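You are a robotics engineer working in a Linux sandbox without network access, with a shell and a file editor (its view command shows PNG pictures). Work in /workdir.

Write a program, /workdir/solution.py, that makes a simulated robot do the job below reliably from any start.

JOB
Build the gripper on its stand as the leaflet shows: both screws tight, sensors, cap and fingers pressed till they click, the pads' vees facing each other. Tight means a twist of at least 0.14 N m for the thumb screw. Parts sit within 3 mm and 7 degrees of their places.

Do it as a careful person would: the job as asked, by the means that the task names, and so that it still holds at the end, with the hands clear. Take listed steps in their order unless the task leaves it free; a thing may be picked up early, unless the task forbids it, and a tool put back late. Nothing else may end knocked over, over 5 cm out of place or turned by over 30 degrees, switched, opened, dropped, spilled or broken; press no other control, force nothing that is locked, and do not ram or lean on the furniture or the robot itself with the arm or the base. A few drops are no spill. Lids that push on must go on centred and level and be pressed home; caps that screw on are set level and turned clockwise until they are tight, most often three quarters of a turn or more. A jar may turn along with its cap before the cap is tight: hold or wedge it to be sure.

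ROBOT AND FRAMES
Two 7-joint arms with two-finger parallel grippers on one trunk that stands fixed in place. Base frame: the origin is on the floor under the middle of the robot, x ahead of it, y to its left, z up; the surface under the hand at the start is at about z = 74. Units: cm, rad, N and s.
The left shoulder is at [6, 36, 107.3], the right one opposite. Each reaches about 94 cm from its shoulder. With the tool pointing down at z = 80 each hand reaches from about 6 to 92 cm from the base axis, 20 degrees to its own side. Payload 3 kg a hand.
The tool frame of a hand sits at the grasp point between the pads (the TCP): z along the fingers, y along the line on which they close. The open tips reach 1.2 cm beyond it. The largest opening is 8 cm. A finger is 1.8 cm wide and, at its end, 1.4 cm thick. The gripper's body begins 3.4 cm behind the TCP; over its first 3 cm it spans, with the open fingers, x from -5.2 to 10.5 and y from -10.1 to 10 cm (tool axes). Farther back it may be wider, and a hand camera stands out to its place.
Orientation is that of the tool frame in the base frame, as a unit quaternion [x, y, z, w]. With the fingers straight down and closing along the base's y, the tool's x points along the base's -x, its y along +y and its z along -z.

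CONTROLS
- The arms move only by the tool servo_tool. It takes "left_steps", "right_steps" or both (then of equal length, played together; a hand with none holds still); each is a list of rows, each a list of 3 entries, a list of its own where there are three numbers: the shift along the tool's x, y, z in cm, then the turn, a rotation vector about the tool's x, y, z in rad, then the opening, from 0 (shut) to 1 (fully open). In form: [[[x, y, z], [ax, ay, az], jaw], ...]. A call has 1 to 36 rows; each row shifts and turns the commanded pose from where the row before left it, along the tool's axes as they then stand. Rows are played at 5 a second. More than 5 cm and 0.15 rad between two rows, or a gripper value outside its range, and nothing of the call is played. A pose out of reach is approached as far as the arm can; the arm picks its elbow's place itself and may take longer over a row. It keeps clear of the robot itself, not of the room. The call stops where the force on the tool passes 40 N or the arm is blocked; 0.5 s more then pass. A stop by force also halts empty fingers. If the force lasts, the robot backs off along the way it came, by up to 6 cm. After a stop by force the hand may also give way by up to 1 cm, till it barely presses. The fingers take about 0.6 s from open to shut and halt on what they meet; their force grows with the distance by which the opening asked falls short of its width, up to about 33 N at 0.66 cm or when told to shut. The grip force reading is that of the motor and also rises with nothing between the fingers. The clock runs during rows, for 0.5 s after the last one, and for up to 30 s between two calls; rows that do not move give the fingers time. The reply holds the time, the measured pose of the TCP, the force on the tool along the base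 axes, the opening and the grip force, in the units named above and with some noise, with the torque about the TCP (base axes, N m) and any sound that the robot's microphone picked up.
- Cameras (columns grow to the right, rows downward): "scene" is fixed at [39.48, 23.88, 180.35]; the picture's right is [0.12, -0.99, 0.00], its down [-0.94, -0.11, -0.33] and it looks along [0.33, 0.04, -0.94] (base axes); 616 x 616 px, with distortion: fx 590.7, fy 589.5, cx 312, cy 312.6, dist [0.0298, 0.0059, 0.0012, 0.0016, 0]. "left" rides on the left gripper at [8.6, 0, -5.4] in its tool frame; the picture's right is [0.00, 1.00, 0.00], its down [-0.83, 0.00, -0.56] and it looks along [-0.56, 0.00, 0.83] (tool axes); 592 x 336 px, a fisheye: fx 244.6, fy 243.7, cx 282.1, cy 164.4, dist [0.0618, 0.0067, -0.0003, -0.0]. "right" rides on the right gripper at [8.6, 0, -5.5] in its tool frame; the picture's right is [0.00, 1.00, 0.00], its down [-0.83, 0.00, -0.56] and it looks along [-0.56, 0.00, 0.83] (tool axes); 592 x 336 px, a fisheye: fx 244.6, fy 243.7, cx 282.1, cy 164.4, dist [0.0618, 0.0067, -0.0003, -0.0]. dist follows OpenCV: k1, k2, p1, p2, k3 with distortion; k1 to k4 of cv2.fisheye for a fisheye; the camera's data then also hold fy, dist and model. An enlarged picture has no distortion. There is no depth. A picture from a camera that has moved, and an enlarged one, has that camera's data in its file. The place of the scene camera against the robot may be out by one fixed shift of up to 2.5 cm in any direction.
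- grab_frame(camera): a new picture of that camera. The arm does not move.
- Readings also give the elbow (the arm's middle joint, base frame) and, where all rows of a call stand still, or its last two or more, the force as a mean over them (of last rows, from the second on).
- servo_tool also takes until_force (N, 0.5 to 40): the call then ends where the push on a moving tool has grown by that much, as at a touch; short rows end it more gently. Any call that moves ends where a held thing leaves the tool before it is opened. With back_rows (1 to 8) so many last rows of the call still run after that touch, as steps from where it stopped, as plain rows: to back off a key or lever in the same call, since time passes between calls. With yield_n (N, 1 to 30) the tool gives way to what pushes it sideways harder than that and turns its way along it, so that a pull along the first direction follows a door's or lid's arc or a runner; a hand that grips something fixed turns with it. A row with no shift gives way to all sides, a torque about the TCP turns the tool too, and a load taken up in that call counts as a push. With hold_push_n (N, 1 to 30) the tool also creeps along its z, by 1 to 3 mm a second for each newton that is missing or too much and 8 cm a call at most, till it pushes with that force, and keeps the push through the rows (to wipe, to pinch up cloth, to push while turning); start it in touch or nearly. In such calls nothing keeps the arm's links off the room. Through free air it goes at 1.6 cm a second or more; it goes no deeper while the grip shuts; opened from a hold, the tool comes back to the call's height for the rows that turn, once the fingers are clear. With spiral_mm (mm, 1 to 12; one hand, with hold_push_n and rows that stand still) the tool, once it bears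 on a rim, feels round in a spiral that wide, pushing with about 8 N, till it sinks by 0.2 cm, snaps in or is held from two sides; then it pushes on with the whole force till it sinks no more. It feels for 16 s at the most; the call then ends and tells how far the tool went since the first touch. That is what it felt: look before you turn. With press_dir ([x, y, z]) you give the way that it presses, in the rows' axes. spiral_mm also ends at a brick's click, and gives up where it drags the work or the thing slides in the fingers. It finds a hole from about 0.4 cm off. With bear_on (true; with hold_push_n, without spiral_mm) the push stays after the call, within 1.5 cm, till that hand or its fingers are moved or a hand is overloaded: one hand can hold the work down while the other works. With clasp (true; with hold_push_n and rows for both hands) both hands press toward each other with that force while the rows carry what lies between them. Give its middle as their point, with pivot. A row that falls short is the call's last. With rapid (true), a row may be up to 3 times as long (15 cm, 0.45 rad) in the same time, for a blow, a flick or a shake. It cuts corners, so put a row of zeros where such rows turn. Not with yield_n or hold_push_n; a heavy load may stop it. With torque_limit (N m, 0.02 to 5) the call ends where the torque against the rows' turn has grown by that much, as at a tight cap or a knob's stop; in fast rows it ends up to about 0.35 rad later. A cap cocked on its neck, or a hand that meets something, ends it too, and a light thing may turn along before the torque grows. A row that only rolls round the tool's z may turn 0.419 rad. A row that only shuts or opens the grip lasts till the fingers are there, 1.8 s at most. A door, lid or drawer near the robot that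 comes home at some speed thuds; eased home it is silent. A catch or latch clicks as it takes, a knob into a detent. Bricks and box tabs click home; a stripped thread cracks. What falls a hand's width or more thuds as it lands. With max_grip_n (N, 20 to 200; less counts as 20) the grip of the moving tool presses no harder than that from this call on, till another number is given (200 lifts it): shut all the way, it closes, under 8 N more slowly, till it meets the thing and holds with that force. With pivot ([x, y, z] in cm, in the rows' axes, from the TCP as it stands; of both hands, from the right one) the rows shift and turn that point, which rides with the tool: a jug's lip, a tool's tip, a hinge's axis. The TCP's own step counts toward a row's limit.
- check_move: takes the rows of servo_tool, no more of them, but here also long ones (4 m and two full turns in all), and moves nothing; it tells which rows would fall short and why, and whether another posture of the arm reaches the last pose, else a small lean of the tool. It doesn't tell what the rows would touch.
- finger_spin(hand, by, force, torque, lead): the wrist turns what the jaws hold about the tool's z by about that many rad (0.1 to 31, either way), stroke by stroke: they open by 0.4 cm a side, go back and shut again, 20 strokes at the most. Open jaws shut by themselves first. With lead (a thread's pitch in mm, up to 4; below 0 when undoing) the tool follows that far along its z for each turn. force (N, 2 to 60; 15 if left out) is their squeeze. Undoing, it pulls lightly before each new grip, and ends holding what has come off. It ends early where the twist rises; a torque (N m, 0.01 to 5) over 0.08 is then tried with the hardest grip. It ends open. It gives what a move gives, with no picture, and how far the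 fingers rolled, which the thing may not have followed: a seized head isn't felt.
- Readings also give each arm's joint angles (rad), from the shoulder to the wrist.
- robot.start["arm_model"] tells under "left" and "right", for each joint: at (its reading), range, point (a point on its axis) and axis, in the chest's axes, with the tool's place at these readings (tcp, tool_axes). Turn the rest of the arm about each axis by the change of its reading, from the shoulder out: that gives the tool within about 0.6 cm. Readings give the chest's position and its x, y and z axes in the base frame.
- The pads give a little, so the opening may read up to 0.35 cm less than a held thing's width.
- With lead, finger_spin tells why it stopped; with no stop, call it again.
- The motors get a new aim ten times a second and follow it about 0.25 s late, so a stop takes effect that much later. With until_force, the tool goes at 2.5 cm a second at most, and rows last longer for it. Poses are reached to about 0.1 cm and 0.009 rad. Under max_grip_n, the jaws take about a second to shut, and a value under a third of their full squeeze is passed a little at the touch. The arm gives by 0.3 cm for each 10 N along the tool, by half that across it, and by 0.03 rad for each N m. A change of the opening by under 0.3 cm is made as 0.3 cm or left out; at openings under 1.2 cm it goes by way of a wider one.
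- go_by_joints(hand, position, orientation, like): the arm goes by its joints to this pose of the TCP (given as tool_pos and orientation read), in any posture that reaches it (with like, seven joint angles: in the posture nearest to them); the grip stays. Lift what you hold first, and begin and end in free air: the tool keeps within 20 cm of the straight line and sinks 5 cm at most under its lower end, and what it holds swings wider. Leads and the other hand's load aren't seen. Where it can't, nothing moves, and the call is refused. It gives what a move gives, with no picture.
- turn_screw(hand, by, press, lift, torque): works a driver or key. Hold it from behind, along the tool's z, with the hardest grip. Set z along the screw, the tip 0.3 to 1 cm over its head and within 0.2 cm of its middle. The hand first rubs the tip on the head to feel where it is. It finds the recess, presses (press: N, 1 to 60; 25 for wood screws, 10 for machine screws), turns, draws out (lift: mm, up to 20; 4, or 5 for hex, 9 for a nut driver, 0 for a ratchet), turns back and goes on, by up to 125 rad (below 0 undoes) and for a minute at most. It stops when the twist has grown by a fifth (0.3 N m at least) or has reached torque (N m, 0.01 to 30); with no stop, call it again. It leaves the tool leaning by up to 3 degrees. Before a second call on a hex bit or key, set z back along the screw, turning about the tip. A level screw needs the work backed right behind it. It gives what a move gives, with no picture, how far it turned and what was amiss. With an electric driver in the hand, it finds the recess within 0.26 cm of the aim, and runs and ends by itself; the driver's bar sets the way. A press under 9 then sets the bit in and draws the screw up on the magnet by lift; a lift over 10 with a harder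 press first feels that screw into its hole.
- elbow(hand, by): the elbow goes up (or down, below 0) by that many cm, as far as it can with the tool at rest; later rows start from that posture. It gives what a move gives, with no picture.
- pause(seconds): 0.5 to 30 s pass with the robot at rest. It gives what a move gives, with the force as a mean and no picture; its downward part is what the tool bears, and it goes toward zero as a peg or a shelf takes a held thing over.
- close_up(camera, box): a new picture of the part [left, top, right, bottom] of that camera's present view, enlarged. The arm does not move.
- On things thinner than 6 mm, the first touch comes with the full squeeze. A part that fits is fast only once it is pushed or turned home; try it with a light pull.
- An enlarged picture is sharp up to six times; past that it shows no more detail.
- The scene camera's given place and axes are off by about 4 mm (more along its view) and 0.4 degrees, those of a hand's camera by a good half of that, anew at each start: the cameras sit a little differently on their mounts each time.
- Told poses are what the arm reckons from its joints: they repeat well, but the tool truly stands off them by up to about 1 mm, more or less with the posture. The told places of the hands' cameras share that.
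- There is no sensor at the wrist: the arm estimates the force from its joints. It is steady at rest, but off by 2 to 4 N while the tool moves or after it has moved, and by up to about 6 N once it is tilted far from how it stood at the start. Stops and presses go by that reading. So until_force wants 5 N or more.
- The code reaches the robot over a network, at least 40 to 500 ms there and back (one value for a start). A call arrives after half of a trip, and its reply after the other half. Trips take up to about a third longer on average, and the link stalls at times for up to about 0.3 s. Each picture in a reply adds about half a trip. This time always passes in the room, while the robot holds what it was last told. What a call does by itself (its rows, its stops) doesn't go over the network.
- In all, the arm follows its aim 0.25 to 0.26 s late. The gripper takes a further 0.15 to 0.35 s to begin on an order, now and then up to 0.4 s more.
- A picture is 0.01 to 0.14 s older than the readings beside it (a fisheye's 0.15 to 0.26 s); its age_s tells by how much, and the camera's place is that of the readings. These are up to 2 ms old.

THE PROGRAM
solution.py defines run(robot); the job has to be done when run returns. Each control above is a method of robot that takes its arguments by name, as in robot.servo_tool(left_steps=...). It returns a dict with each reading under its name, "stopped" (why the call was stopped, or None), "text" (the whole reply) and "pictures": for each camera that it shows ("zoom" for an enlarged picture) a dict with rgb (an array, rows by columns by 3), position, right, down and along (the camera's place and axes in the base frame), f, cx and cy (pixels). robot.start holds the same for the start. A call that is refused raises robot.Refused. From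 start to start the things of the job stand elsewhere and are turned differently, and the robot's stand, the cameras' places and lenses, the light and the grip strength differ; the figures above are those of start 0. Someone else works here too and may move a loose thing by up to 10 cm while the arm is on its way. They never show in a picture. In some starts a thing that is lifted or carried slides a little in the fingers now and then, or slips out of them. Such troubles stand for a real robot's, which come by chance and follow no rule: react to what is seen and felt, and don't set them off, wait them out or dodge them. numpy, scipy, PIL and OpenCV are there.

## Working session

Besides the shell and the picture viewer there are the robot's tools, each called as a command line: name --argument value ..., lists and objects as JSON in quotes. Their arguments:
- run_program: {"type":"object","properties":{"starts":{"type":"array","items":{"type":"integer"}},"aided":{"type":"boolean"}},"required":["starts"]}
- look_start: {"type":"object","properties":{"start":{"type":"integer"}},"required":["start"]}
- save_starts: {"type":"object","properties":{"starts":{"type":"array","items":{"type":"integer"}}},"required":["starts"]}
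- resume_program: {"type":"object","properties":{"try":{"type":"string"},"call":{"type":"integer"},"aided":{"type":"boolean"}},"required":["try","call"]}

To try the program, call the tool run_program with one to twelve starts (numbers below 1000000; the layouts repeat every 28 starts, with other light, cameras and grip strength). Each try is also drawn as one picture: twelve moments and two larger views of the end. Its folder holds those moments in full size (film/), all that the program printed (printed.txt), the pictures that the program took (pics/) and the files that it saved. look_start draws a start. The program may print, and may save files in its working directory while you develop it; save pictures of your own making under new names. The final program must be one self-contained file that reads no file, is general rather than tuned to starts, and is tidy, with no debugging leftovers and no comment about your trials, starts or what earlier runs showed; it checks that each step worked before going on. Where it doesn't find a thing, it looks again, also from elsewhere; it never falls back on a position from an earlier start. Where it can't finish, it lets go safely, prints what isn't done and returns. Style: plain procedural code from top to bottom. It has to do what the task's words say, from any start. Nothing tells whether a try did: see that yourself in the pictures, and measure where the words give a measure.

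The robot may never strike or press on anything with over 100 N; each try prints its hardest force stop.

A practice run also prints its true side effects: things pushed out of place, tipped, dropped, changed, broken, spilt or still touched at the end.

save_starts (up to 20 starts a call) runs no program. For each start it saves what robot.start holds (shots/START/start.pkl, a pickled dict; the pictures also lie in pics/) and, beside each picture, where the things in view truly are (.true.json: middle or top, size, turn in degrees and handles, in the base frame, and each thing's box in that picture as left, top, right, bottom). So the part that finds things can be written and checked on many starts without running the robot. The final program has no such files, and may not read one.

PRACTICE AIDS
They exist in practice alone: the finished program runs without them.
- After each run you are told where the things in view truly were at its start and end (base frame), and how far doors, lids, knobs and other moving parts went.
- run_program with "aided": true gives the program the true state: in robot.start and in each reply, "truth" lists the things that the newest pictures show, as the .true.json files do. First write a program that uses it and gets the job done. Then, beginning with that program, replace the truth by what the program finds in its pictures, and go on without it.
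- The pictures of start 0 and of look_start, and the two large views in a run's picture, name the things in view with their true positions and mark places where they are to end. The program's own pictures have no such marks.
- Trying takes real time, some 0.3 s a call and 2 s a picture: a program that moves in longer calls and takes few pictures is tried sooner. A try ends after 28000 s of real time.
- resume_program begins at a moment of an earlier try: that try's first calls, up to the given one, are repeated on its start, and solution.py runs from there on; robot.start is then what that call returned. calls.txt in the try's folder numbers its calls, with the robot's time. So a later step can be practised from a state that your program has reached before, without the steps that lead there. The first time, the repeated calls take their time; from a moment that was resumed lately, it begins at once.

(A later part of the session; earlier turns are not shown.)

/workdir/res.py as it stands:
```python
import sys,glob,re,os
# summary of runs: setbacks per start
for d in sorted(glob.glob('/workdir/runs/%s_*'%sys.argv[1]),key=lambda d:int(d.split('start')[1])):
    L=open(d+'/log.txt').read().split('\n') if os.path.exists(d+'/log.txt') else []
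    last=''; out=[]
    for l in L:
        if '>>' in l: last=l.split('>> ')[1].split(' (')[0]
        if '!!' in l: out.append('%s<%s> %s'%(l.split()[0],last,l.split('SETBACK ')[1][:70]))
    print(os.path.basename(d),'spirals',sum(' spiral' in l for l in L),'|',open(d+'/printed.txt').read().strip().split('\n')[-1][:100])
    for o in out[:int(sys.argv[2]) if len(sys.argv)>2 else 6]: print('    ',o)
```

run_program --starts '[19,24,2,17,21,22,25,26,27]' --aided true

```text
start 19: the program ran to its end; ended at 417 s after 170 calls; force stops 0; side effects: none; picture: runs/028_start19/film.png
truly, at the start (base frame, cm): gripper housing middle [73.4, 35.7, 76.4], turned -95.0 degrees; steel piston middle [81.2, 46.3, 75.8], turned -128.0 degrees; brass bush middle [66.1, 44.2, 74.5], turned 92.0 degrees; red wedge middle [73.0, 45.7, 74.6], turned 180.0 degrees; base jaw middle [56.2, -15.4, 75.6], turned 14.0 degrees; orange vee pad middle [83.5, 6.1, 74.9], turned -71.0 degrees; base jaw middle [80.9, 21.8, 75.6], turned -92.0 degrees; orange vee pad middle [77.2, -2.8, 74.9], turned -7.0 degrees; cover plate middle [80.5, 57.1, 74.2], turned -88.0 degrees; blue finger middle [74.3, -16.5, 74.9], turned -168.0 degrees; blue finger middle [80.8, 14.9, 74.9], turned -166.0 degrees; thumb screw middle [56.4, 7.5, 74.8], turned -69.0 degrees; yellow sensor middle [74.0, 6.9, 74.6], turned -21.0 degrees; thumb screw middle [54.4, -2.6, 74.7], turned 150.0 degrees; yellow sensor middle [60.7, -0.8, 74.6], turned -38.0 degrees; grease cap middle [66.7, -16.0, 77.0], turned -90.0 degrees
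truly, at the end (base frame, cm): gripper housing middle [72.0, 20.0, 79.4], turned 90.0 degrees; steel piston middle [72.0, 20.0, 79.8], turned 37.0 degrees; brass bush middle [72.0, 20.0, 79.9], turned -103.0 degrees; red wedge middle [72.0, 19.9, 81.0], turned 92.0 degrees; base jaw middle [72.0, 17.0, 82.0], turned -90.0 degrees; orange vee pad middle [83.5, 6.1, 74.9], turned -71.0 degrees; base jaw middle [71.9, 22.9, 82.0], turned 90.0 degrees; orange vee pad middle [77.2, -2.8, 74.9], turned -7.0 degrees; cover plate middle [81.4, 24.3, 74.2], turned 113.0 degrees; blue finger middle [74.3, -16.5, 74.9], turned -168.0 degrees; blue finger middle [74.5, -9.9, 74.9], turned 151.0 degrees; thumb screw middle [56.4, 7.5, 74.8], turned -69.0 degrees; yellow sensor middle [74.0, 6.9, 74.6], turned -21.0 degrees; thumb screw middle [54.4, -2.6, 74.7], turned 150.0 degrees; yellow sensor middle [60.7, -0.8, 74.6], turned -38.0 degrees; grease cap middle [66.7, -16.0, 77.0], turned -90.0 degrees
Setback: the jaw slipped out of the fingers
Setback: the cover slipped out of the fingers
Setback: the cover cannot be taken
Setback: the cover cannot be taken
Setback: the cover cannot be taken
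Setback: the cover cannot be taken
Setback: the cover cannot be taken
Not finished (the cover cannot be taken). Still to be mounted: cover, first screw, second screw, cap, first sensor, second sensor, first finger, second finger, first pad, second pad.

start 24: the program ran to its end; ended at 1147 s after 367 calls; force stops 0; side effects: gripper finger is still touched; gripper finger is still touched; picture: runs/028_start24/film.png
truly, at the start (base frame, cm): gripper housing middle [66.6, 45.7, 76.4], turned -170.0 degrees; steel piston middle [62.2, 53.5, 75.8], turned -57.0 degrees; brass bush middle [62.4, 34.7, 74.5], turned 115.0 degrees; red wedge middle [82.2, 27.1, 74.6], turned 85.0 degrees; base jaw middle [75.0, -11.0, 75.6], turned 91.0 degrees; orange vee pad middle [60.7, 2.3, 74.9], turned 61.0 degrees; base jaw middle [68.6, -21.9, 75.6], turned 20.0 degrees; orange vee pad middle [63.4, 22.3, 74.9], turned 76.0 degrees; cover plate middle [69.6, 56.6, 75.4], turned -85.0 degrees; blue finger middle [57.8, 16.5, 74.9], turned -5.0 degrees; blue finger middle [80.1, 34.9, 74.9], turned -176.0 degrees; thumb screw middle [61.8, 29.2, 74.7], turned -141.0 degrees; yellow sensor middle [56.1, 24.5, 74.6], turned 69.0 degrees; thumb screw middle [82.9, 30.4, 74.8], turned 83.0 degrees; yellow sensor middle [56.9, -6.9, 74.6], turned -50.0 degrees; grease cap middle [66.7, -11.0, 77.0], turned -90.0 degrees
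truly, at the end (base frame, cm): gripper housing middle [72.1, 25.0, 79.4], turned 90.0 degrees; steel piston middle [72.0, 24.9, 79.8], turned 124.0 degrees; brass bush middle [72.1, 24.9, 79.9], turned -64.0 degrees; red wedge middle [72.1, 24.8, 81.1], turned -90.0 degrees; base jaw middle [72.2, 21.8, 82.1], turned -90.0 degrees; orange vee pad middle [60.7, 2.3, 74.9], turned 61.0 degrees; base jaw middle [72.1, 27.6, 82.1], turned 90.0 degrees; orange vee pad middle [63.4, 22.3, 74.9], turned 76.0 degrees; cover plate middle [72.2, 24.9, 82.1], turned 90.0 degrees; blue finger middle [72.3, 21.9, 85.4], turned -89.0 degrees; blue finger middle [81.0, 4.9, 79.0], turned -89.0 degrees; thumb screw middle [70.1, 29.2, 83.1], turned 16.0 degrees; yellow sensor middle [70.1, 20.8, 82.3], turned -179.0 degrees; thumb screw middle [74.2, 20.8, 83.1], turned 171.0 degrees; yellow sensor middle [74.1, 29.2, 82.2], turned 74.0 degrees; grease cap middle [72.1, 25.0, 82.7], turned -177.0 degrees
Setback: the finger is not in its seat
Setback: the finger does not go in
Setback: the left hand met something
Setback: the left hand met something
Setback: the left hand met something
Setback: the left hand met something
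Setback: the left hand met something
Not finished (the left hand met something). Still to be mounted: first finger, second finger, first pad, second pad.
Setback: the left hand met something

start 2: the program ran to its end; ended at 1168 s after 402 calls; force stops 0; side effects: none; picture: runs/028_start2/film.png
truly, at the start (base frame, cm): gripper housing middle [73.6, 35.1, 76.4], turned -84.0 degrees; steel piston middle [65.2, 22.7, 75.8], turned 76.0 degrees; brass bush middle [84.9, 26.1, 74.5], turned -102.0 degrees; red wedge middle [88.8, 41.5, 74.6], turned 82.0 degrees; base jaw middle [86.1, 1.1, 75.6], turned -112.0 degrees; orange vee pad middle [78.3, -14.6, 74.9], turned 73.0 degrees; base jaw middle [63.1, -4.5, 75.6], turned 33.0 degrees; orange vee pad middle [60.9, -15.4, 74.9], turned 31.0 degrees; cover plate middle [64.6, 48.6, 74.2], turned -88.0 degrees; blue finger middle [65.8, 6.2, 74.9], turned -153.0 degrees; blue finger middle [64.8, 16.4, 74.9], turned -111.0 degrees; thumb screw middle [83.2, -20.4, 74.7], turned -168.0 degrees; yellow sensor middle [65.5, -26.7, 74.6], turned -119.0 degrees; thumb screw middle [87.3, 5.1, 74.8], turned -167.0 degrees; yellow sensor middle [59.9, -23.7, 74.6], turned 85.0 degrees; grease cap middle [71.7, -21.0, 77.0], turned -90.0 degrees
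truly, at the end (base frame, cm): gripper housing middle [77.0, 15.0, 79.4], turned 90.0 degrees; steel piston middle [77.0, 15.0, 79.8], turned -33.0 degrees; brass bush middle [76.9, 15.0, 79.9], turned 80.0 degrees; red wedge middle [77.0, 15.0, 81.0], turned -89.0 degrees; base jaw middle [77.0, 18.0, 82.0], turned 90.0 degrees; orange vee pad middle [77.1, 17.7, 87.9], turned 90.0 degrees; base jaw middle [77.0, 12.1, 82.0], turned -90.0 degrees; orange vee pad middle [76.9, 12.4, 87.9], turned -90.0 degrees; cover plate middle [77.0, 15.1, 82.0], turned 90.0 degrees; blue finger middle [77.0, 12.2, 85.4], turned -180.0 degrees; blue finger middle [77.0, 17.9, 85.4], turned 90.0 degrees; thumb screw middle [79.0, 10.8, 83.0], turned 100.0 degrees; yellow sensor middle [79.0, 19.2, 82.2], turned 57.0 degrees; thumb screw middle [74.9, 19.2, 83.0], turned 164.0 degrees; yellow sensor middle [74.9, 10.8, 82.2], turned -88.0 degrees; grease cap middle [77.0, 15.0, 82.7], turned -149.0 degrees
Setback: the fingers did not get hold of the wedge
The gripper is built.

start 17: the program ran to its end; ended at 1224 s after 401 calls; force stops 0; side effects: none; picture: runs/028_start17/film.png
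truly, at the start (base frame, cm): gripper housing middle [82.5, 31.1, 76.4], turned -80.0 degrees; steel piston middle [61.3, 18.3, 75.8], turned -2.0 degrees; brass bush middle [70.0, 21.8, 74.5], turned -31.0 degrees; red wedge middle [67.9, 28.1, 74.6], turned -38.0 degrees; base jaw middle [66.2, 6.3, 75.6], turned 136.0 degrees; orange vee pad middle [64.3, 13.7, 74.9], turned -68.0 degrees; base jaw middle [86.1, -22.9, 75.6], turned 11.0 degrees; orange vee pad middle [83.2, 0.9, 74.9], turned -139.0 degrees; cover plate middle [65.3, 44.5, 74.2], turned -78.0 degrees; blue finger middle [69.5, 15.0, 74.9], turned 96.0 degrees; blue finger middle [77.5, -14.0, 74.9], turned 81.0 degrees; thumb screw middle [81.6, -11.1, 74.7], turned 157.0 degrees; yellow sensor middle [61.7, -6.6, 74.6], turned -178.0 degrees; thumb screw middle [84.8, 8.2, 74.7], turned 117.0 degrees; yellow sensor middle [61.1, -21.1, 74.6], turned -4.0 degrees; grease cap middle [71.7, -21.0, 77.0], turned -90.0 degrees
truly, at the end (base frame, cm): gripper housing middle [77.0, 15.0, 79.4], turned -90.0 degrees; steel piston middle [77.0, 15.0, 79.8], turned 179.0 degrees; brass bush middle [77.0, 15.0, 79.9], turned -156.0 degrees; red wedge middle [77.0, 14.9, 81.0], turned -90.0 degrees; base jaw middle [77.0, 11.9, 82.0], turned -90.0 degrees; orange vee pad middle [77.0, 12.3, 87.9], turned -90.0 degrees; base jaw middle [77.0, 17.9, 82.0], turned 90.0 degrees; orange vee pad middle [77.0, 17.6, 87.9], turned 90.0 degrees; cover plate middle [77.0, 15.1, 82.0], turned 90.0 degrees; blue finger middle [77.0, 17.8, 85.4], turned 180.0 degrees; blue finger middle [77.0, 12.0, 85.4], turned -180.0 degrees; thumb screw middle [74.9, 19.2, 83.0], turned 100.0 degrees; yellow sensor middle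 [79.1, 19.2, 82.2], turned 91.0 degrees; thumb screw middle [79.0, 10.8, 83.0], turned 34.0 degrees; yellow sensor middle [74.9, 10.8, 82.2], turned -113.0 degrees; grease cap middle [77.0, 15.0, 82.7], turned -122.0 degrees
The gripper is built.

start 21: the program ran to its end; ended at 1281 s after 477 calls; force stops 1, the hardest at 40 N; side effects: none; picture: runs/028_start21/film.png
truly, at the start (base frame, cm): gripper housing middle [73.3, 24.5, 76.4], turned 83.0 degrees; steel piston middle [56.8, 23.9, 75.8], turned -62.0 degrees; brass bush middle [57.9, 37.2, 74.5], turned -52.0 degrees; red wedge middle [61.6, 28.4, 74.6], turned 86.0 degrees; base jaw middle [61.0, 17.1, 75.6], turned 172.0 degrees; orange vee pad middle [63.2, -3.4, 74.9], turned -156.0 degrees; base jaw middle [74.4, -30.6, 75.6], turned 10.0 degrees; orange vee pad middle [73.6, -20.3, 74.9], turned 120.0 degrees; cover plate middle [83.6, 39.8, 74.2], turned -60.0 degrees; blue finger middle [73.9, 14.7, 74.9], turned -76.0 degrees; blue finger middle [64.3, 10.6, 74.9], turned 72.0 degrees; thumb screw middle [78.8, -25.8, 74.7], turned -19.0 degrees; yellow sensor middle [81.4, -4.5, 74.6], turned -37.0 degrees; thumb screw middle [68.5, -37.3, 74.7], turned -128.0 degrees; yellow sensor middle [87.8, -21.2, 74.6], turned -75.0 degrees; grease cap middle [66.7, -31.0, 77.0], turned -90.0 degrees
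truly, at the end (base frame, cm): gripper housing middle [72.0, 5.0, 79.4], turned -90.0 degrees; steel piston middle [72.0, 4.9, 79.8], turned 124.0 degrees; brass bush middle [72.0, 5.0, 79.9], turned 117.0 degrees; red wedge middle [72.0, 4.9, 81.0], turned -90.0 degrees; base jaw middle [72.1, 2.0, 82.0], turned -90.0 degrees; orange vee pad middle [71.9, 7.3, 87.9], turned 90.0 degrees; base jaw middle [72.0, 7.7, 82.0], turned 90.0 degrees; orange vee pad middle [72.1, 2.3, 87.9], turned -90.0 degrees; cover plate middle [72.0, 5.1, 82.0], turned -90.0 degrees; blue finger middle [72.1, 2.1, 85.4], turned -90.0 degrees; blue finger middle [72.0, 7.6, 85.4], turned 89.0 degrees; thumb screw middle [69.9, 9.2, 83.0], turned 74.0 degrees; yellow sensor middle [74.0, 9.2, 82.2], turned 88.0 degrees; thumb screw middle [74.1, 0.8, 83.0], turned 72.0 degrees; yellow sensor middle [70.0, 0.8, 82.2], turned -94.0 degrees; grease cap middle [72.0, 5.0, 82.7], turned 128.0 degrees
Setback: the pad is not in its seat
Setback: the pad is not in its seat
Setback: no pad is to be seen
Setback: no pad is to be seen
Setback: no pad is to be seen
Setback: no pad is to be seen
Setback: no pad is to be seen
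Not finished (no pad is to be seen). Still to be mounted: second pad.

start 22: the program ran to its end; ended at 678 s after 261 calls; force stops 0; side effects: none; picture: runs/028_start22/film.png
truly, at the start (base frame, cm): gripper housing middle [75.0, 10.5, 76.4], turned 102.0 degrees; steel piston middle [60.8, 13.8, 75.8], turned 19.0 degrees; brass bush middle [58.1, -16.2, 74.5], turned -149.0 degrees; red wedge middle [64.7, 20.8, 74.6], turned 149.0 degrees; base jaw middle [81.5, -30.5, 75.6], turned 6.0 degrees; orange vee pad middle [74.5, -28.1, 74.9], turned -103.0 degrees; base jaw middle [57.8, -0.4, 75.6], turned -23.0 degrees; orange vee pad middle [59.4, -36.3, 74.9], turned -165.0 degrees; cover plate middle [60.1, 31.4, 74.2], turned -62.0 degrees; blue finger middle [80.0, -10.2, 74.9], turned -113.0 degrees; blue finger middle [81.1, -20.8, 74.9], turned 124.0 degrees; thumb screw middle [73.0, -42.8, 74.8], turned -56.0 degrees; yellow sensor middle [63.5, -0.5, 74.6], turned -139.0 degrees; thumb screw middle [53.0, 1.4, 74.8], turned -141.0 degrees; yellow sensor middle [70.9, -36.1, 74.6], turned 40.0 degrees; grease cap middle [66.7, -41.0, 77.0], turned -90.0 degrees
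truly, at the end (base frame, cm): gripper housing middle [72.0, -5.0, 79.4], turned 90.0 degrees; steel piston middle [72.0, -5.0, 79.8], turned -171.0 degrees; brass bush middle [72.0, -5.0, 79.9], turned 16.0 degrees; red wedge middle [72.0, -5.0, 81.0], turned 90.0 degrees; base jaw middle [80.1, -24.9, 75.8], turned -19.0 degrees; orange vee pad middle [74.5, -28.1, 74.9], turned -103.0 degrees; base jaw middle [72.0, -7.8, 82.0], turned -90.0 degrees; orange vee pad middle [59.4, -36.3, 74.9], turned -165.0 degrees; cover plate middle [60.1, 31.4, 74.2], turned -62.0 degrees; blue finger middle [79.6, 37.6, 74.9], turned 1.0 degrees; blue finger middle [81.1, -20.8, 74.9], turned 124.0 degrees; thumb screw middle [73.0, -42.8, 74.8], turned -56.0 degrees; yellow sensor middle [63.5, -0.5, 74.6], turned -139.0 degrees; thumb screw middle [53.0, 1.4, 74.8], turned -141.0 degrees; yellow sensor middle [70.9, -36.1, 74.6], turned 40.0 degrees; grease cap middle [66.7, -41.0, 77.0], turned -90.0 degrees
Setback: the jaw slipped out of the fingers
Setback: the fingers did not get hold of the jaw
Setback: the jaw is not where it was
Setback: the jaw is not where it was
Setback: no jaw is to be seen
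Setback: the jaw is not where it was
Setback: no jaw is to be seen
Setback: no jaw is to be seen
Setback: no jaw is to be seen
Setback: no jaw is to be seen
Not finished (no jaw is to be seen). Still to be mounted: second jaw, cover, first screw, second screw, cap, first sensor, second sensor, first finger, second finger, first pad, second pad.

start 25: the program ran to its end; ended at 1022 s after 376 calls; force stops 0; side effects: none; picture: runs/028_start25/film.png
truly, at the start (base frame, cm): gripper housing middle [59.8, 5.7, 76.4], turned -96.0 degrees; steel piston middle [67.7, 27.1, 75.8], turned -99.0 degrees; brass bush middle [87.0, 24.0, 74.5], turned -140.0 degrees; red wedge middle [63.3, 38.3, 74.6], turned -121.0 degrees; base jaw middle [80.5, 9.2, 75.6], turned 19.0 degrees; orange vee pad middle [60.6, -10.6, 74.9], turned -1.0 degrees; base jaw middle [81.4, -9.3, 75.6], turned -81.0 degrees; orange vee pad middle [57.4, -31.0, 74.9], turned 117.0 degrees; cover plate middle [76.5, 41.0, 74.2], turned -82.0 degrees; blue finger middle [67.0, 16.8, 74.9], turned 64.0 degrees; blue finger middle [56.6, -15.0, 74.9], turned 12.0 degrees; thumb screw middle [62.6, -23.8, 74.8], turned -4.0 degrees; yellow sensor middle [57.5, -3.6, 74.6], turned -31.0 degrees; thumb screw middle [53.7, -19.3, 74.7], turned 134.0 degrees; yellow sensor middle [75.1, -6.0, 74.6], turned 68.0 degrees; grease cap middle [66.7, -31.0, 77.0], turned -90.0 degrees
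truly, at the end (base frame, cm): gripper housing middle [72.0, 5.0, 79.4], turned -90.0 degrees; steel piston middle [72.1, 5.1, 79.8], turned 77.0 degrees; brass bush middle [72.1, 5.1, 79.9], turned -139.0 degrees; red wedge middle [72.0, 5.2, 81.0], turned 90.0 degrees; base jaw middle [72.1, 2.3, 82.0], turned -90.0 degrees; orange vee pad middle [72.1, 2.5, 87.9], turned -90.0 degrees; base jaw middle [72.1, 8.2, 82.0], turned 90.0 degrees; orange vee pad middle [72.0, 7.8, 87.9], turned 90.0 degrees; cover plate middle [72.1, 5.0, 82.0], turned -90.0 degrees; blue finger middle [72.1, 2.3, 85.4], turned -90.0 degrees; blue finger middle [72.1, 8.1, 85.4], turned -180.0 degrees; thumb screw middle [70.0, 9.2, 83.0], turned 26.0 degrees; yellow sensor middle [74.1, 9.2, 82.2], turned 78.0 degrees; thumb screw middle [74.1, 0.8, 83.0], turned 71.0 degrees; yellow sensor middle [70.0, 0.8, 82.2], turned 166.0 degrees; grease cap middle [72.0, 5.0, 82.7], turned 60.0 degrees
Setback: the finger is not where it was
The gripper is built.

start 26: the program ran to its end; ended at 470 s after 200 calls; force stops 0; side effects: none; picture: runs/028_start26/film.png
truly, at the start (base frame, cm): gripper housing middle [72.9, 35.8, 76.4], turned 11.0 degrees; steel piston middle [64.9, 45.9, 75.8], turned -122.0 degrees; brass bush middle [77.8, 26.0, 74.5], turned 114.0 degrees; red wedge middle [85.8, 28.1, 74.6], turned -78.0 degrees; base jaw middle [88.7, 18.0, 75.6], turned 12.0 degrees; orange vee pad middle [62.4, -20.4, 74.9], turned 118.0 degrees; base jaw middle [64.1, -6.1, 75.6], turned -122.0 degrees; orange vee pad middle [81.9, -17.0, 74.9], turned 74.0 degrees; cover plate middle [85.7, 45.5, 74.2], turned -90.0 degrees; blue finger middle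 [68.8, 21.5, 74.9], turned -87.0 degrees; blue finger middle [63.4, 4.7, 74.9], turned 48.0 degrees; thumb screw middle [70.3, 10.4, 74.8], turned -118.0 degrees; yellow sensor middle [61.2, 18.9, 74.6], turned 38.0 degrees; thumb screw middle [86.3, -2.9, 74.8], turned 53.0 degrees; yellow sensor middle [71.4, -25.5, 75.0], turned -76.0 degrees; grease cap middle [71.7, -21.0, 77.0], turned -90.0 degrees
truly, at the end (base frame, cm): gripper housing middle [77.0, 15.0, 79.4], turned -91.0 degrees; steel piston middle [77.0, 15.0, 79.8], turned 45.0 degrees; brass bush middle [77.0, 15.0, 79.9], turned 25.0 degrees; red wedge middle [77.0, 15.0, 81.0], turned 90.0 degrees; base jaw middle [77.1, 17.9, 82.0], turned 89.0 degrees; orange vee pad middle [62.4, -20.4, 74.9], turned 118.0 degrees; base jaw middle [76.9, 12.0, 82.0], turned -91.0 degrees; orange vee pad middle [81.9, -17.0, 74.9], turned 74.0 degrees; cover plate middle [88.6, 45.5, 74.2], turned -90.0 degrees; blue finger middle [68.8, 21.5, 74.9], turned -87.0 degrees; blue finger middle [63.4, 4.7, 74.9], turned 48.0 degrees; thumb screw middle [79.8, -27.5, 74.8], turned 130.0 degrees; yellow sensor middle [61.2, 18.9, 74.6], turned 38.0 degrees; thumb screw middle [86.3, -2.9, 74.8], turned 53.0 degrees; yellow sensor middle [71.4, -25.5, 75.0], turned -76.0 degrees; grease cap middle [71.7, -21.0, 77.0], turned -90.0 degrees
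Setback: the fingers did not get hold of the cover
Setback: the cover cannot be taken
Setback: the cover cannot be taken
Setback: the cover cannot be taken
Setback: the cover cannot be taken
Setback: the cover cannot be taken
Not finished (the cover cannot be taken). Still to be mounted: cover, first screw, second screw, cap, first sensor, second sensor, first finger, second finger, first pad, second pad.

start 27: the program ran to its end; ended at 1108 s after 385 calls; force stops 1, the hardest at 40 N; side effects: none; picture: runs/028_start27/film.png
truly, at the start (base frame, cm): gripper housing middle [78.9, 9.8, 76.4], turned 104.0 degrees; steel piston middle [67.5, 10.6, 75.8], turned 133.0 degrees; brass bush middle [66.0, 4.5, 74.5], turned -56.0 degrees; red wedge middle [71.3, 38.4, 74.6], turned 62.0 degrees; base jaw middle [62.7, -11.9, 75.6], turned 152.0 degrees; orange vee pad middle [57.3, -37.2, 74.9], turned -120.0 degrees; base jaw middle [84.6, -23.0, 75.6], turned -121.0 degrees; orange vee pad middle [78.7, -20.8, 74.9], turned -136.0 degrees; cover plate middle [78.1, 26.4, 74.2], turned -113.0 degrees; blue finger middle [71.2, -33.5, 74.9], turned -151.0 degrees; blue finger middle [59.6, -26.2, 74.9], turned 125.0 degrees; thumb screw middle [75.8, -42.6, 74.7], turned -112.0 degrees; yellow sensor middle [81.4, -2.7, 74.6], turned 103.0 degrees; thumb screw middle [78.2, -8.3, 74.7], turned 128.0 degrees; yellow sensor middle [58.8, 1.5, 74.6], turned 40.0 degrees; grease cap middle [66.7, -41.0, 77.0], turned -90.0 degrees
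truly, at the end (base frame, cm): gripper housing middle [72.0, -5.0, 79.4], turned 90.0 degrees; steel piston middle [72.0, -5.0, 79.8], turned -103.0 degrees; brass bush middle [72.0, -5.0, 79.9], turned -146.0 degrees; red wedge middle [72.0, -5.0, 81.0], turned -90.0 degrees; base jaw middle [72.1, -7.8, 82.0], turned -90.0 degrees; orange vee pad middle [72.1, -7.5, 87.9], turned -90.0 degrees; base jaw middle [72.1, -2.0, 82.0], turned 89.0 degrees; orange vee pad middle [72.1, -2.3, 87.9], turned 89.0 degrees; cover plate middle [72.0, -5.0, 82.0], turned 90.0 degrees; blue finger middle [72.1, -2.0, 85.4], turned 89.0 degrees; blue finger middle [72.1, -7.7, 85.4], turned 180.0 degrees; thumb screw middle [74.0, -9.2, 83.0], turned -171.0 degrees; yellow sensor middle [69.9, -9.2, 82.2], turned -116.0 degrees; thumb screw middle [70.0, -0.8, 83.0], turned 56.0 degrees; yellow sensor middle [74.1, -0.8, 82.2], turned -72.0 degrees; grease cap middle [72.0, -5.0, 82.7], turned -94.0 degrees
Setback: the sensor slipped out of the fingers
The gripper is built.
```

```bash
cd /workdir && python3 res.py 028 8 2>&1 | cut -c1-220 | head -150
```

```text
028_start2 spirals 2 | The gripper is built.
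     88:12<moving the wedge left> the fingers did not get hold of the wedge [88.51 41.5 75.81]
028_start17 spirals 6 | The gripper is built.
028_start19 spirals 0 | Not finished (the cover cannot be taken). Still to be mounted: cover, first screw, second screw, cap
     112:18<jaw left> the jaw slipped out of the fingers [80.75 22.04 85.22]
     139:24<cover left> the cover slipped out of the fingers [72.04 19.9 89.88]
     145:26<cover left> the cover cannot be taken [71.84 20.18 94.5 ]
     151:28<cover left> the cover cannot be taken [71.68 20.34 94.51]
     157:30<cover left> the cover cannot be taken [71.57 20.47 94.53]
     163:32<cover left> the cover cannot be taken [71.47 20.59 94.51]
     169:34<cover left> the cover cannot be taken [71.39 20.66 94.52]
028_start21 spirals 5 | Not finished (no pad is to be seen). Still to be mounted: second pad.
     368:59<pad left> the pad is not in its seat [71.88 4.05 90.24]
     381:64<pad left> the pad is not in its seat [71.9 4.06 90.29]
     400:66<pad left> no pad is to be seen [ 73.69 -42.62 100.38]
     419:68<pad left> no pad is to be seen [ 66. 47.93 100.2 ]
     438:70<pad left> no pad is to be seen [ 77.2 -41.72 100.32]
     457:72<pad left> no pad is to be seen [ 66.12 43.99 107.68]
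     476:74<pad left> no pad is to be seen [ 73.84 -42.56 100.38]
028_start22 spirals 1 | Not finished (no jaw is to be seen). Still to be mounted: second jaw, cover, first screw, second scr
     102:15<jaw right> the jaw slipped out of the fingers [ 78.82 -24.37 90.23]
     126:21<moving the jaw right> the fingers did not get hold of the jaw [ 82.94 -26.32 77.68]
     134:24<moving the jaw right> the jaw is not where it was [ 81.17 -26.02 80.54]
     143:27<moving the jaw right> the jaw is not where it was [ 81.17 -26.05 80.55]
     163:29<moving the jaw right> no jaw is to be seen [ 73.81 48.68 100.4 ]
     184:32<moving the jaw right> the jaw is not where it was [ 80.41 -27.4 80.11]
     203:34<moving the jaw right> no jaw is to be seen [ 77.38 47.83 100.29]
     222:36<moving the jaw right> no jaw is to be seen [ 66.08 -37.94 107.88]
028_start24 spirals 6 | Setback: the left hand met something
     295:48<finger left> the finger is not in its seat [76.05 22.2 90.23]
     356:55<finger left> the finger does not go in [72.24 23.17 88.53]
     358:55<finger left> the left hand met something [80.15 6.42 80.39]
     360:55<finger left> the left hand met something [80.01 6.47 80.34]
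     362:55<finger left> the left hand met something [80.37 6.42 80.52]
     364:55<finger left> the left hand met something [80.49 6.51 80.48]
     366:55<finger left> the left hand met something [80.52 6.55 80.42]
028_start25 spirals 5 | The gripper is built.
     261:43<moving the finger left> the finger is not where it was [67.42 18. 79.74]
028_start26 spirals 0 | Not finished (the cover cannot be taken). Still to be mounted: cover, first screw, second screw, cap
     171:24<moving the cover left> the fingers did not get hold of the cover [85.78 45.66 75.74]
     175:25<moving the cover left> the cover cannot be taken [81.78 41.62 97.7 ]
     181:27<moving the cover left> the cover cannot be taken [81.56 41.82 94.53]
     187:29<moving the cover left> the cover cannot be taken [81.34 42.01 94.5 ]
     193:31<moving the cover left> the cover cannot be taken [81.16 42.2 94.45]
     199:33<moving the cover left> the cover cannot be taken [81.01 42.33 94.47]
028_start27 spirals 5 | The gripper is built.
     258:42<sensor left> the sensor slipped out of the fingers [64.38 .73 86.62]
```

```bash
cd /workdir && cat src/60_plan.py src/20_parts.py
```

```text
# ------------------------------------------------------------------ planning a grasp

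# Where a part is held to be mounted: x and z of the point, closing line, width there, how far the tips pass the point.
HOLDS = {"housing": [(0, 3.9, "y", 5.6, 0.9)], "piston": [(0, 3.1, "y", 1.0, 0.5)], "bush": [(0, 0.7, "y", 2.36, 0.35)],
         "wedge": [(0, 1.0, "y", 2.4, 0.35)], "jaw": [(0, 2.8, line, 1.0, 0.6) for line in "yx"],
         "cover": [(x, 0.3, "y", 5.6, 0.2) for x in (0, -2, 2, -4, 4)], "screw": [(0, 3.35, "y", 1.82, 0.6)],
         "cap": [(0, 1.1, "y", 1.6, 0.45)], "sensor": [(0, 3.1, "y", 1.28, 0.55)], "finger": [(0, 3.8, "y", 1.67, 0.7)],
         "pad": [(0.2, 1.0, "y", 2.2, 0.7), (0.22, 1.0, "x", 2.04, 0.7)]}
# Further holds, good for moving it about on the table.
SPARE_HOLDS = {"housing": [(0, 2.4, "z", 4.8, 0.5), (-2.5, 3.9, "y", 5.6, 0.9), (2.5, 3.9, "y", 5.6, 0.9)],
               "piston": [(0, 1.79, "z", 3.58, 0.4)], "bush": [(0, 0.5, "z", 1.0, 0.4)],
               "jaw": [(0, 0.8, "y", 2.46, 0.5)], "screw": [(0, 1.95, "z", 3.9, 0.5), (0, 2.0, "y", 1.32, 0.5)],
               "cap": [(0, 0.79, "z", 1.58, 0.4)], "sensor": [(0, 1.9, "z", 3.8, 0.5), (0, 1.0, "y", 0.8, 0.5)],
               "finger": [(0, 2.95, "z", 5.9, 0.6), (0, 0.9, "y", 1.98, 0.6)], "pad": [(0.1, 0.89, "z", 1.78, 0.5)]}
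CLOSING = {"x": turn(Z, 90) @ DOWN, "y": DOWN, "z": turn(X, 90) @ DOWN}
# How far above its seat a part first meets anything, and how far above it the hand lets go.
ENTRY = {"housing": 0.9, "piston": 3.8, "bush": 2.4, "wedge": 1.4, "jaw": 1.4, "cover": 1.9, "screw": 1.2, "cap": 0.4,
         "sensor": 2.0, "finger": 1.25, "pad": 1.3}
LET_GO = {"bush": 0.75, "wedge": 0.85, "screw": 0.6, "sensor": 0.4, "finger": 0.2}
# By how many degrees a part may lean when it is let go on the table.
TIPPING = {"screw": 50, "sensor": 45, "wedge": 40, "jaw": 40, "bush": 40}
PITCHES = (0, -7, 7, -14, 14, -20, 21, 27, 33, 39, 45)
HOVER = 4.5


def spins(kind):
    return [turn(Z, 360 * k / REPEATS[kind]) for k in range(REPEATS[kind])]


def pitch_of(pose):
    return np.degrees(np.arctan2(pose[2, 0], -pose[2, 2]))


def lowest(kind, pose):
    return apply(pose, SHAPES[kind]["corners"])[:, 2].min()


def fit_depth(hold, pose, floor):
    """Set the hold as deep as wanted, or as the surface under the part allows; tells whether that is deep enough."""
    pinch = hold["pinch"] @ turn(X, hold["roll"])
    span = hold["width"] / 2 + 1.8
    tips = apply(pose @ pinch, grid([-0.8, 0.8], [-span, span], [0]))[:, 2].min()
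    hold["depth"] = min(hold["wanted"], (tips - floor - 0.08) / -(pose @ pinch)[2, 2])
    hold["grasp"] = pinch @ shift(z=hold["depth"] - TIP)
    skin = apply(inv(hold["grasp"]), SHAPES[hold["name"][0]]["skin"])
    between = skin[(np.abs(skin[:, 0]) < 0.9) & (np.abs(skin[:, 2] - TIP + 0.9) < 0.9), 1]
    hold["width"] = max([hold["width"], *2 * np.abs(between)])
    hold["cost"] += 2 * (hold["wanted"] - hold["depth"]) + 1.5 * world["bad holds"].count(hold["name"][:4])
    return hold["depth"] > (0.1 if hold["wanted"] > 0.5 else -0.15)


def possible_holds(kind, pose, places, rolls=(0,)):
    """Holds from above on a part at this pose: (pose spun to suit the hold, hold)."""
    floor = lowest(kind, pose) + 0.4 * (kind == "cap" and pose[2, 3] > TABLE + 2)
    for place in places:
        aside, height, line, width, wanted = place
        for spin in spins(kind)[:1 if line == "z" else None]:
            for flip in (0, 180) if line == "z" or REPEATS[kind] == 1 else (0,):
                spun, base = pose @ spin, shift(aside, 0, height) @ CLOSING[line] @ turn(Z, flip)
                if abs((spun @ base)[2, 1]) > (0.13 if REPEATS[kind] > 4 and line != "z" else 0.26):
                    continue
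                plumb = -pitch_of(spun @ base)
                for pitch, roll in grid(PITCHES, rolls):
                    angle = round(wrap(pitch + plumb * (abs(plumb) > 15)))
                    hold = {"pinch": base @ turn(Y, angle), "roll": roll, "width": width, "least": width - 0.4,
                            "wanted": wanted, "angle": angle, "name": (kind, aside, height, line, flip, angle),
                            "cost": abs(pitch) / 30 + abs(roll) / 5 + abs(aside) / 5 + 0.7 * (place not in HOLDS[kind])}
                    if fit_depth(hold, spun, floor):
                        yield spun, hold


def rough_holds(kind, pose):
    """Pinches from any side, in which the part may turn as the fingers shut; best near a line that it is held along."""
    shape, places = SHAPES[kind], HOLDS[kind] + SPARE_HOLDS.get(kind, [])
    lines = np.array([(spin @ CLOSING[place[2]])[:3, 1] for place in places for spin in spins(kind)])
    for yaw, pitch, aside in grid(range(0, 360, 12), PITCHES, (0, -0.5, 0.5)):
        pinch = inv(pose) @ tool_pose(apply(pose, shape["middle"]), yaw, pitch) @ shift(x=aside)
        span = apply(inv(pinch), shape["corners"])[:, 1]
        askew = np.arccos(min(np.abs(lines @ pinch[:3, 1]).max(), 1))
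        hold = {"pinch": pinch @ shift(y=(span.min() + span.max()) / 2), "roll": 0, "width": np.ptp(span), "least": 0.5,
                "wanted": 0.6, "name": (kind, "rough", aside, np.argmax(np.abs(pinch[:3, 1]))),
                "cost": 2 + abs(pitch) / 30 + abs(aside) + 2 * askew + np.ptp(span) / 5}
        if hold["width"] < 7 and fit_depth(hold, pose, lowest(kind, pose)):
            yield pose, hold


def trouble(hand, poses, width, points, least=0.05):
    """How awkward it is to pass through the poses (inf: not possible)."""
    ease = min(posture(hand, pose)[2] for pose in poses)
    if ease < 0 or apply(poses[0], hand_shape(round(width, 1))["corners"][48:])[:, 2].min() < TABLE:
        return np.inf
    gap = 3
    for pose in poses:
        gap = min(gap, clearance(hand, pose, width, points, floor=TABLE - 1))
        if gap < least:
            return np.inf
    return 0.5 * max(1 - ease, 0) + 1.5 * max(0.7 - gap, 0)


def near(points, pose, radius=34):
    return points[np.linalg.norm(points - pose[:3, 3], axis=1) < radius]


def approach(hand, tool, width, points):
    """Cost of taking or leaving a part on the table with the tool there, and the opening to do it with."""
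    poses = [tool, tool @ shift(z=-1.5), tool @ shift(z=-HOVER), raised(tool, 3)]
    for room, extra in ((1.5, 0), (0.7, 0.6)):
        cost = trouble(hand, poses, width + room, points)
        if cost < np.inf:
            break
    return cost + extra, width + room


def best_placing(hand, kind, hold, seat, points):
    """Cost of putting a held part in its seat, and the seat spun to suit."""
    options = [(np.inf, None)]
    for spun in [seat @ spin for spin in spins(kind)] if -25 < hold["angle"] < 85 else []:
        tool = raised(spun, LET_GO.get(kind, 0)) @ hold["grasp"]
        poses = [tool, raised(tool, 1), raised(tool, ENTRY[kind] + 2)]
        options.append((abs(hold["angle"]) / 15 + trouble(hand, poses, hold["width"] + 0.8, points), spun))
    return min(options, key=lambda option: option[0])


def plan_mounting(kind, pose, seat, points, placings):
    """The best way for one hand to take a part and put it in its seat, or None; placings keeps what is worked out."""
    best, at_part, at_seat = None, near(points, pose), near(points, seat)
    for spun, hold in sorted(possible_holds(kind, pose, HOLDS[kind]), key=lambda pair: pair[1]["cost"]):
        for hand in HANDS:
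            cost = hold["cost"] + 0.2 * (hand != world["busy"])
            if posture(hand, spun @ hold["grasp"])[2] < 0:
                continue
            key = (hand, hold["name"], round(hold["depth"], 1))
            if key not in placings:
                placings[key] = best_placing(hand, kind, hold, seat, at_seat)
            cost += placings[key][0]
            if cost < (best["cost"] - 0.05 if best else np.inf):
                more, opening = approach(hand, spun @ hold["grasp"], hold["width"], at_part)
                if cost + more < (best["cost"] if best else np.inf):
                    best = {"cost": cost + more, "hand": hand, "hold": hold, "pose": spun, "opening": opening,
                            "goal": placings[key][1]}
    return best


def possible_picks(kind, pose, points):
    """Ways to take a part from where it lies, the best first; a sideways lean or a rough pinch only if it must be."""
    points, places, picks = near(points, pose), HOLDS[kind] + SPARE_HOLDS.get(kind, []), []
    for holds in [possible_holds(kind, pose, places, rolls) for rolls in ((0,), (-6, 6), (-12, 12))] + [
            rough_holds(kind, pose)]:
        for spun, hold in holds:
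            for hand in HANDS:
                cost, opening = approach(hand, spun @ hold["grasp"], hold["width"], points)
                if cost < np.inf:
                    picks.append({"cost": cost + hold["cost"], "hand": hand, "hold": hold, "pose": spun, "opening": opening})
        if picks and min(pick["cost"] for pick in picks) < 5:
            break
    return sorted(picks, key=lambda pick: pick["cost"])


def leaving_poses(kind, hold, way):
    """How a held part can be set down to lie this way: (cost, its pose over the origin, its pose in the tool frame).
    It may be left leaning a little, to tip over by itself."""
    grasp, options = hold["pinch"] @ shift(z=hold["depth"] - TIP), []
    for tool in [lying(kind, way) @ spin @ grasp for spin in spins(kind)]:
        for excess in np.sign(pitch_of(tool)) * np.arange(0, TIPPING.get(kind, 25) + 1, 5) if abs(tool[2, 1]) < 0.2 else []:
            pose = tool @ turn(Y, -excess) @ inv(grasp)
            pose = raised(pose, -lowest(kind, pose))
            corners = apply(pose @ grasp, hand_shape(1.0)["corners"])[:, 2]
            if corners[48:].min() > 0.2 and lean(pose @ grasp) < 65:
                tips = apply(pose @ grasp, grid([-0.8, 0.8], [0], [TIP]))[:, 2].min()
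                options.append((abs(excess) / 8 + lean(tool) / 30, raised(pose, max(0.05 - tips, 0)), grasp))
                break
    return sorted(options, key=lambda option: option[0])[:1]


def free_spots(thing, points, anchor):
    """Places on the table with room for a thing, the roomy ones near the anchor and far from the edge first."""
    stand, front = things_of("stand")[0]["pose"][:3, 3], world["front"]
    spots = grid(np.arange(front + 5, 80, 2.5), np.arange(-35, 50, 2.5))
    spots = spots[spots[:, 1] > stand[1] - 50]
    room = cKDTree(points[:, :2]).query(spots)[0] - thing["shape"]["radius"]
    tall = points[points[:, 2] > TABLE + 4, :2]
    cost = 0.8 * np.maximum(4.5 - room, 0) + 0.2 * np.maximum(14 - cKDTree(tall).query(spots)[0], 0)
    cost += np.linalg.norm(spots - anchor[:2], axis=1) / 15 + 0.25 * np.maximum(front + 15 - spots[:, 0], 0)
    return [(cost[k], np.r_[spots[k], TABLE]) for k in np.argsort(cost) if room[k] > 1]


def plan_setting_down(thing, picks, way, points, anchor, suits=lambda pose: 0):
    """The best of the picks with a place to set the part down; suits(pose) is the cost of going on from there."""
    kind, best, tried = thing["kind"], None, 0
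    options = [(pick["cost"] + cost, pick, pose, grasp) for pick in picks
               for cost, pose, grasp in leaving_poses(kind, pick["hold"], way)]
    options = [sorted([o for o in options if o[1]["hand"] == hand], key=lambda o: o[0])[:4] for hand in HANDS]
    for spot_cost, spot in free_spots(thing, points, anchor) if any(options) else []:
        tried += bool(best)
        if tried > 2:
            break
        around = near(points, frame(spot))
        for place in [frame(spot) @ turn(Z, yaw) for yaw in range(0, 360, 30)]:
            later = None
            for cost, pick, pose, grasp in options[0] + options[1]:
                if best and cost + spot_cost >= best["cost"] or later == np.inf:
                    continue
                cost += spot_cost + approach(pick["hand"], place @ pose @ grasp, pick["hold"]["width"], around)[0]
                if cost < np.inf and later is None:
                    later = suits(place @ lying(kind, way))
                if cost + (later or 0) < (best["cost"] if best else np.inf):
                    best = dict(pick, cost=cost + later, goal=place @ pose, rest=place @ lying(kind, way))
    return best


def plan_moving(thing, points, seat=None):
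    """How to get a part to where it can be mounted from, or else a step nearer to that; None if it can't be taken."""
    kind, placings = thing["kind"], {}
    picks, ways = possible_picks(kind, thing["pose"], obstacles([thing])), LIES.get(kind, [(X, 0)])

    def suits(pose):
        plan = plan_mounting(kind, pose, seat, points, placings)
        return plan["cost"] if plan else np.inf

    plan = seat is not None and plan_setting_down(thing, picks, ways[0], points, middle_of(thing), suits)
    between = (arms["left"]["shoulder"] + arms["right"]["shoulder"]) / 2 + 56 * X
    for way in sorted(ways, key=lambda way: abs(abs(way[1]) - ways[0][1])):
        plan = plan or plan_setting_down(thing, picks, way, points, middle_of(thing) if seat is None else between)
    return plan


# ------------------------------------------------------------------ the parts
# Each has its origin in the middle of its foot, and z up as it sits in the gripper.

CORNERS = [(sx * 4.2, sy * 2.05) for sx in (-1, 1) for sy in (-1, 1)]
SHAPES = {
    "stand": make_shape([box("orange", 12.98, 7.57, 0, 3.0)]
                        + [rod("metal", 0.4, 3.0, 3.9, above=0.12, x=x) for x in (-3, 3)]
                        + [box("orange", 2.2, 2.4, 0, 0.3, x) for x in (-7.6, 7.6)], step=0.237),
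    "rack": make_shape([box("black", 25, 3.2, 0, 2.6)] + [box("black", 2.2, 2.4, 0, 0.3, x) for x in (-13.6, 13.6)],
                       step=0.237),
    "rest": make_shape([box("black", 0.8, 4.35, 0, 1.1, x) for x in (-1.15, 1.15)]
                       + [box("black", 2.2, 2.4, 0, 0.3, x) for x in (-2.65, 2.65)]),
    "leaflet": make_shape([("white", [rect(42.5, 24, 0, y=12), rect(42.5, 0.4, 26.3, y=15.4)])], step=0.437),
    "housing": make_shape([box("grey", 11, 5.6, 0, 3.4)]
                          + [box("grey", 11, 1.5, 3.4, 4.8, y=y) for y in (-2.05, 2.05)]
                          + [box("grey", 0.5, 2.6, 3.4, 4.8, x=x) for x in (-5.25, 5.25)],
                          [(circle(0.43, 4.8, x, y), Z) for x, y in CORNERS], 0.187),
    "piston": make_shape([rod("metal", 1.0, 0, 0.8), rod("metal", 0.5, 0.8, 3.58, above=0.1)]),
    "bush": make_shape([rod("brass", 1.18, 0, 1.0)], [(circle(0.63, 1.0), Z), (circle(0.63, 0), -Z)]),
    "wedge": make_shape([("red", [rect(3.2, 2.4, 0), rect(2.0, 2.4, 1.3)])], [(circle(0.53, 1.3), Z)]),
    "jaw": make_shape([("black", [rect(3.03, 2.46, 0, -0.385), rect(3.66, 2.46, 1.35, -0.07)]),
                       box("black", 1.45, 1.41, 1.35, 2.05), box("metal", 1.0, 1.0, 2.05, 3.3)]),
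    "cover": make_shape([box("metal", 11, 5.6, 0, 0.5)],
                        [(rim, normal) for z, normal in ((0.5, Z), (0, -Z))
                         for rim in [circle(0.48, z, x, y) for x, y in CORNERS]
                         + [circle(0.56, z), rect(2.25, 1.7, z, -2.8), rect(2.25, 1.7, z, 2.8)]], 0.187),
    "screw": make_shape([rod("metal", 0.39, 0, 1.2, below=0.1), rod("metal", 0.66, 1.2, 2.75),
                         rod("metal", 0.91, 2.75, 3.9)]),
    "cap": make_shape([rod("green", 0.54, 0, 0.4), rod("green", 0.8, 0.4, 1.58, above=0.1)]),
    "sensor": make_shape([rod("metal", 0.4, 0, 2.02, below=0.1), rod("yellow", 0.64, 2.02, 3.8, above=0.1)]),
    "finger": make_shape([box("blue", 1.98, 1.98, 0, 1.82), ("blue", [rect(1.89, 1.89, 1.82), rect(1.58, 1.58, 4.6)]),
                          box("blue", 0.87, 0.87, 4.6, 5.9)], [(rect(1.1, 1.1, 0), -Z)]),
    "pad": make_shape([("coral", [[[-0.8, 0, z], [0.64, 0, z], [1.24, 1.1, z], [-0.8, 1.1, z]] for z in (0, 1.78)]),
                       ("coral", [[[-0.8, -1.1, z], [1.24, -1.1, z], [0.64, 0, z], [-0.8, 0, z]] for z in (0, 1.78)])],
                      [(rect(0.98, 0.98, 0), -Z)]),
}

# How often a shape repeats itself in a turn about its z, and the ways in which it can lie (the usual one first).
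REPEATS = {"stand": 2, "rack": 2, "rest": 2, "leaflet": 1, "housing": 2, "piston": 24, "bush": 24, "wedge": 2, "jaw": 1,
           "cover": 2, "screw": 24, "cap": 24, "sensor": 24, "finger": 4, "pad": 1}
LIES = {"housing": [(X, 0), (X, 90), (X, 180), (Y, 90)], "piston": [(X, 0), (Y, 100.5)], "bush": [(X, 0), (Y, 90)],
        "wedge": [(X, 0), (X, 90), (X, 180), (Y, 115)], "jaw": [(X, 0), (X, 90), (X, -90), (Y, -90), (Y, 115)],
        "screw": [(Y, 80), (Y, 180)], "cap": [(X, 0), (Y, 90), (Y, 180)], "sensor": [(Y, 90), (Y, 180)],
        "finger": [(Y, 93), (X, 0)], "pad": [(X, 0), (X, 90), (X, -90), (Y, 90), (Y, -90), (X, 180)]}

# Parts that look much the same when turned over about this axis.
TWINS = {"jaw": Z, "pad": X}
JAW_PLACE = 2.85
# The steps of the leaflet: the kind of part, what it goes into, and its seat in the frame of that.
STEPS = {"housing": ("housing", "stand", shift(z=3)), "piston": ("piston", "housing", shift(z=1.0)),
         "bush": ("bush", "piston", shift(z=1.4)), "wedge": ("wedge", "piston", shift(z=2.4)),
         "first jaw": ("jaw", "housing", shift(-JAW_PLACE, 0, 3.4)),
         "second jaw": ("jaw", "housing", shift(JAW_PLACE, 0, 3.4) @ turn(Z, 180)),
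         "cover": ("cover", "housing", shift(z=4.8)),
         "first screw": ("screw", "cover", shift(-4.2, -2.05, -0.7)),
         "second screw": ("screw", "cover", shift(4.2, 2.05, -0.7)), "cap": ("cap", "cover", shift(z=0.1)),
         "first sensor": ("sensor", "cover", shift(-4.2, 2.05, -1.52)),
         "second sensor": ("sensor", "cover", shift(4.2, -2.05, -1.52)),
         "first finger": ("finger", "first jaw", shift(z=2.05)), "second finger": ("finger", "second jaw", shift(z=2.05)),
         "first pad": ("pad", "first finger", shift(z=4.6)), "second pad": ("pad", "second finger", shift(z=4.6))}
# How far above its place a part may stand before it is pressed or screwed home.
RISES = {"screw": (0.7, 0.35, 0), "cap": (0.2, 0), "sensor": (0.2, 0), "finger": (0.1,)}


def lying(kind, way):
    """Pose of a part at rest on the plane z = 0, with its middle over the origin."""
    shape, pose = SHAPES[kind], turn(*way)
    middle = apply(pose, shape["middle"])
    return shift(-middle[0], -middle[1], -apply(pose, shape["corners"])[:, 2].min()) @ pose


def middle_of(thing):
    return apply(thing["pose"], thing["shape"]["middle"])
```

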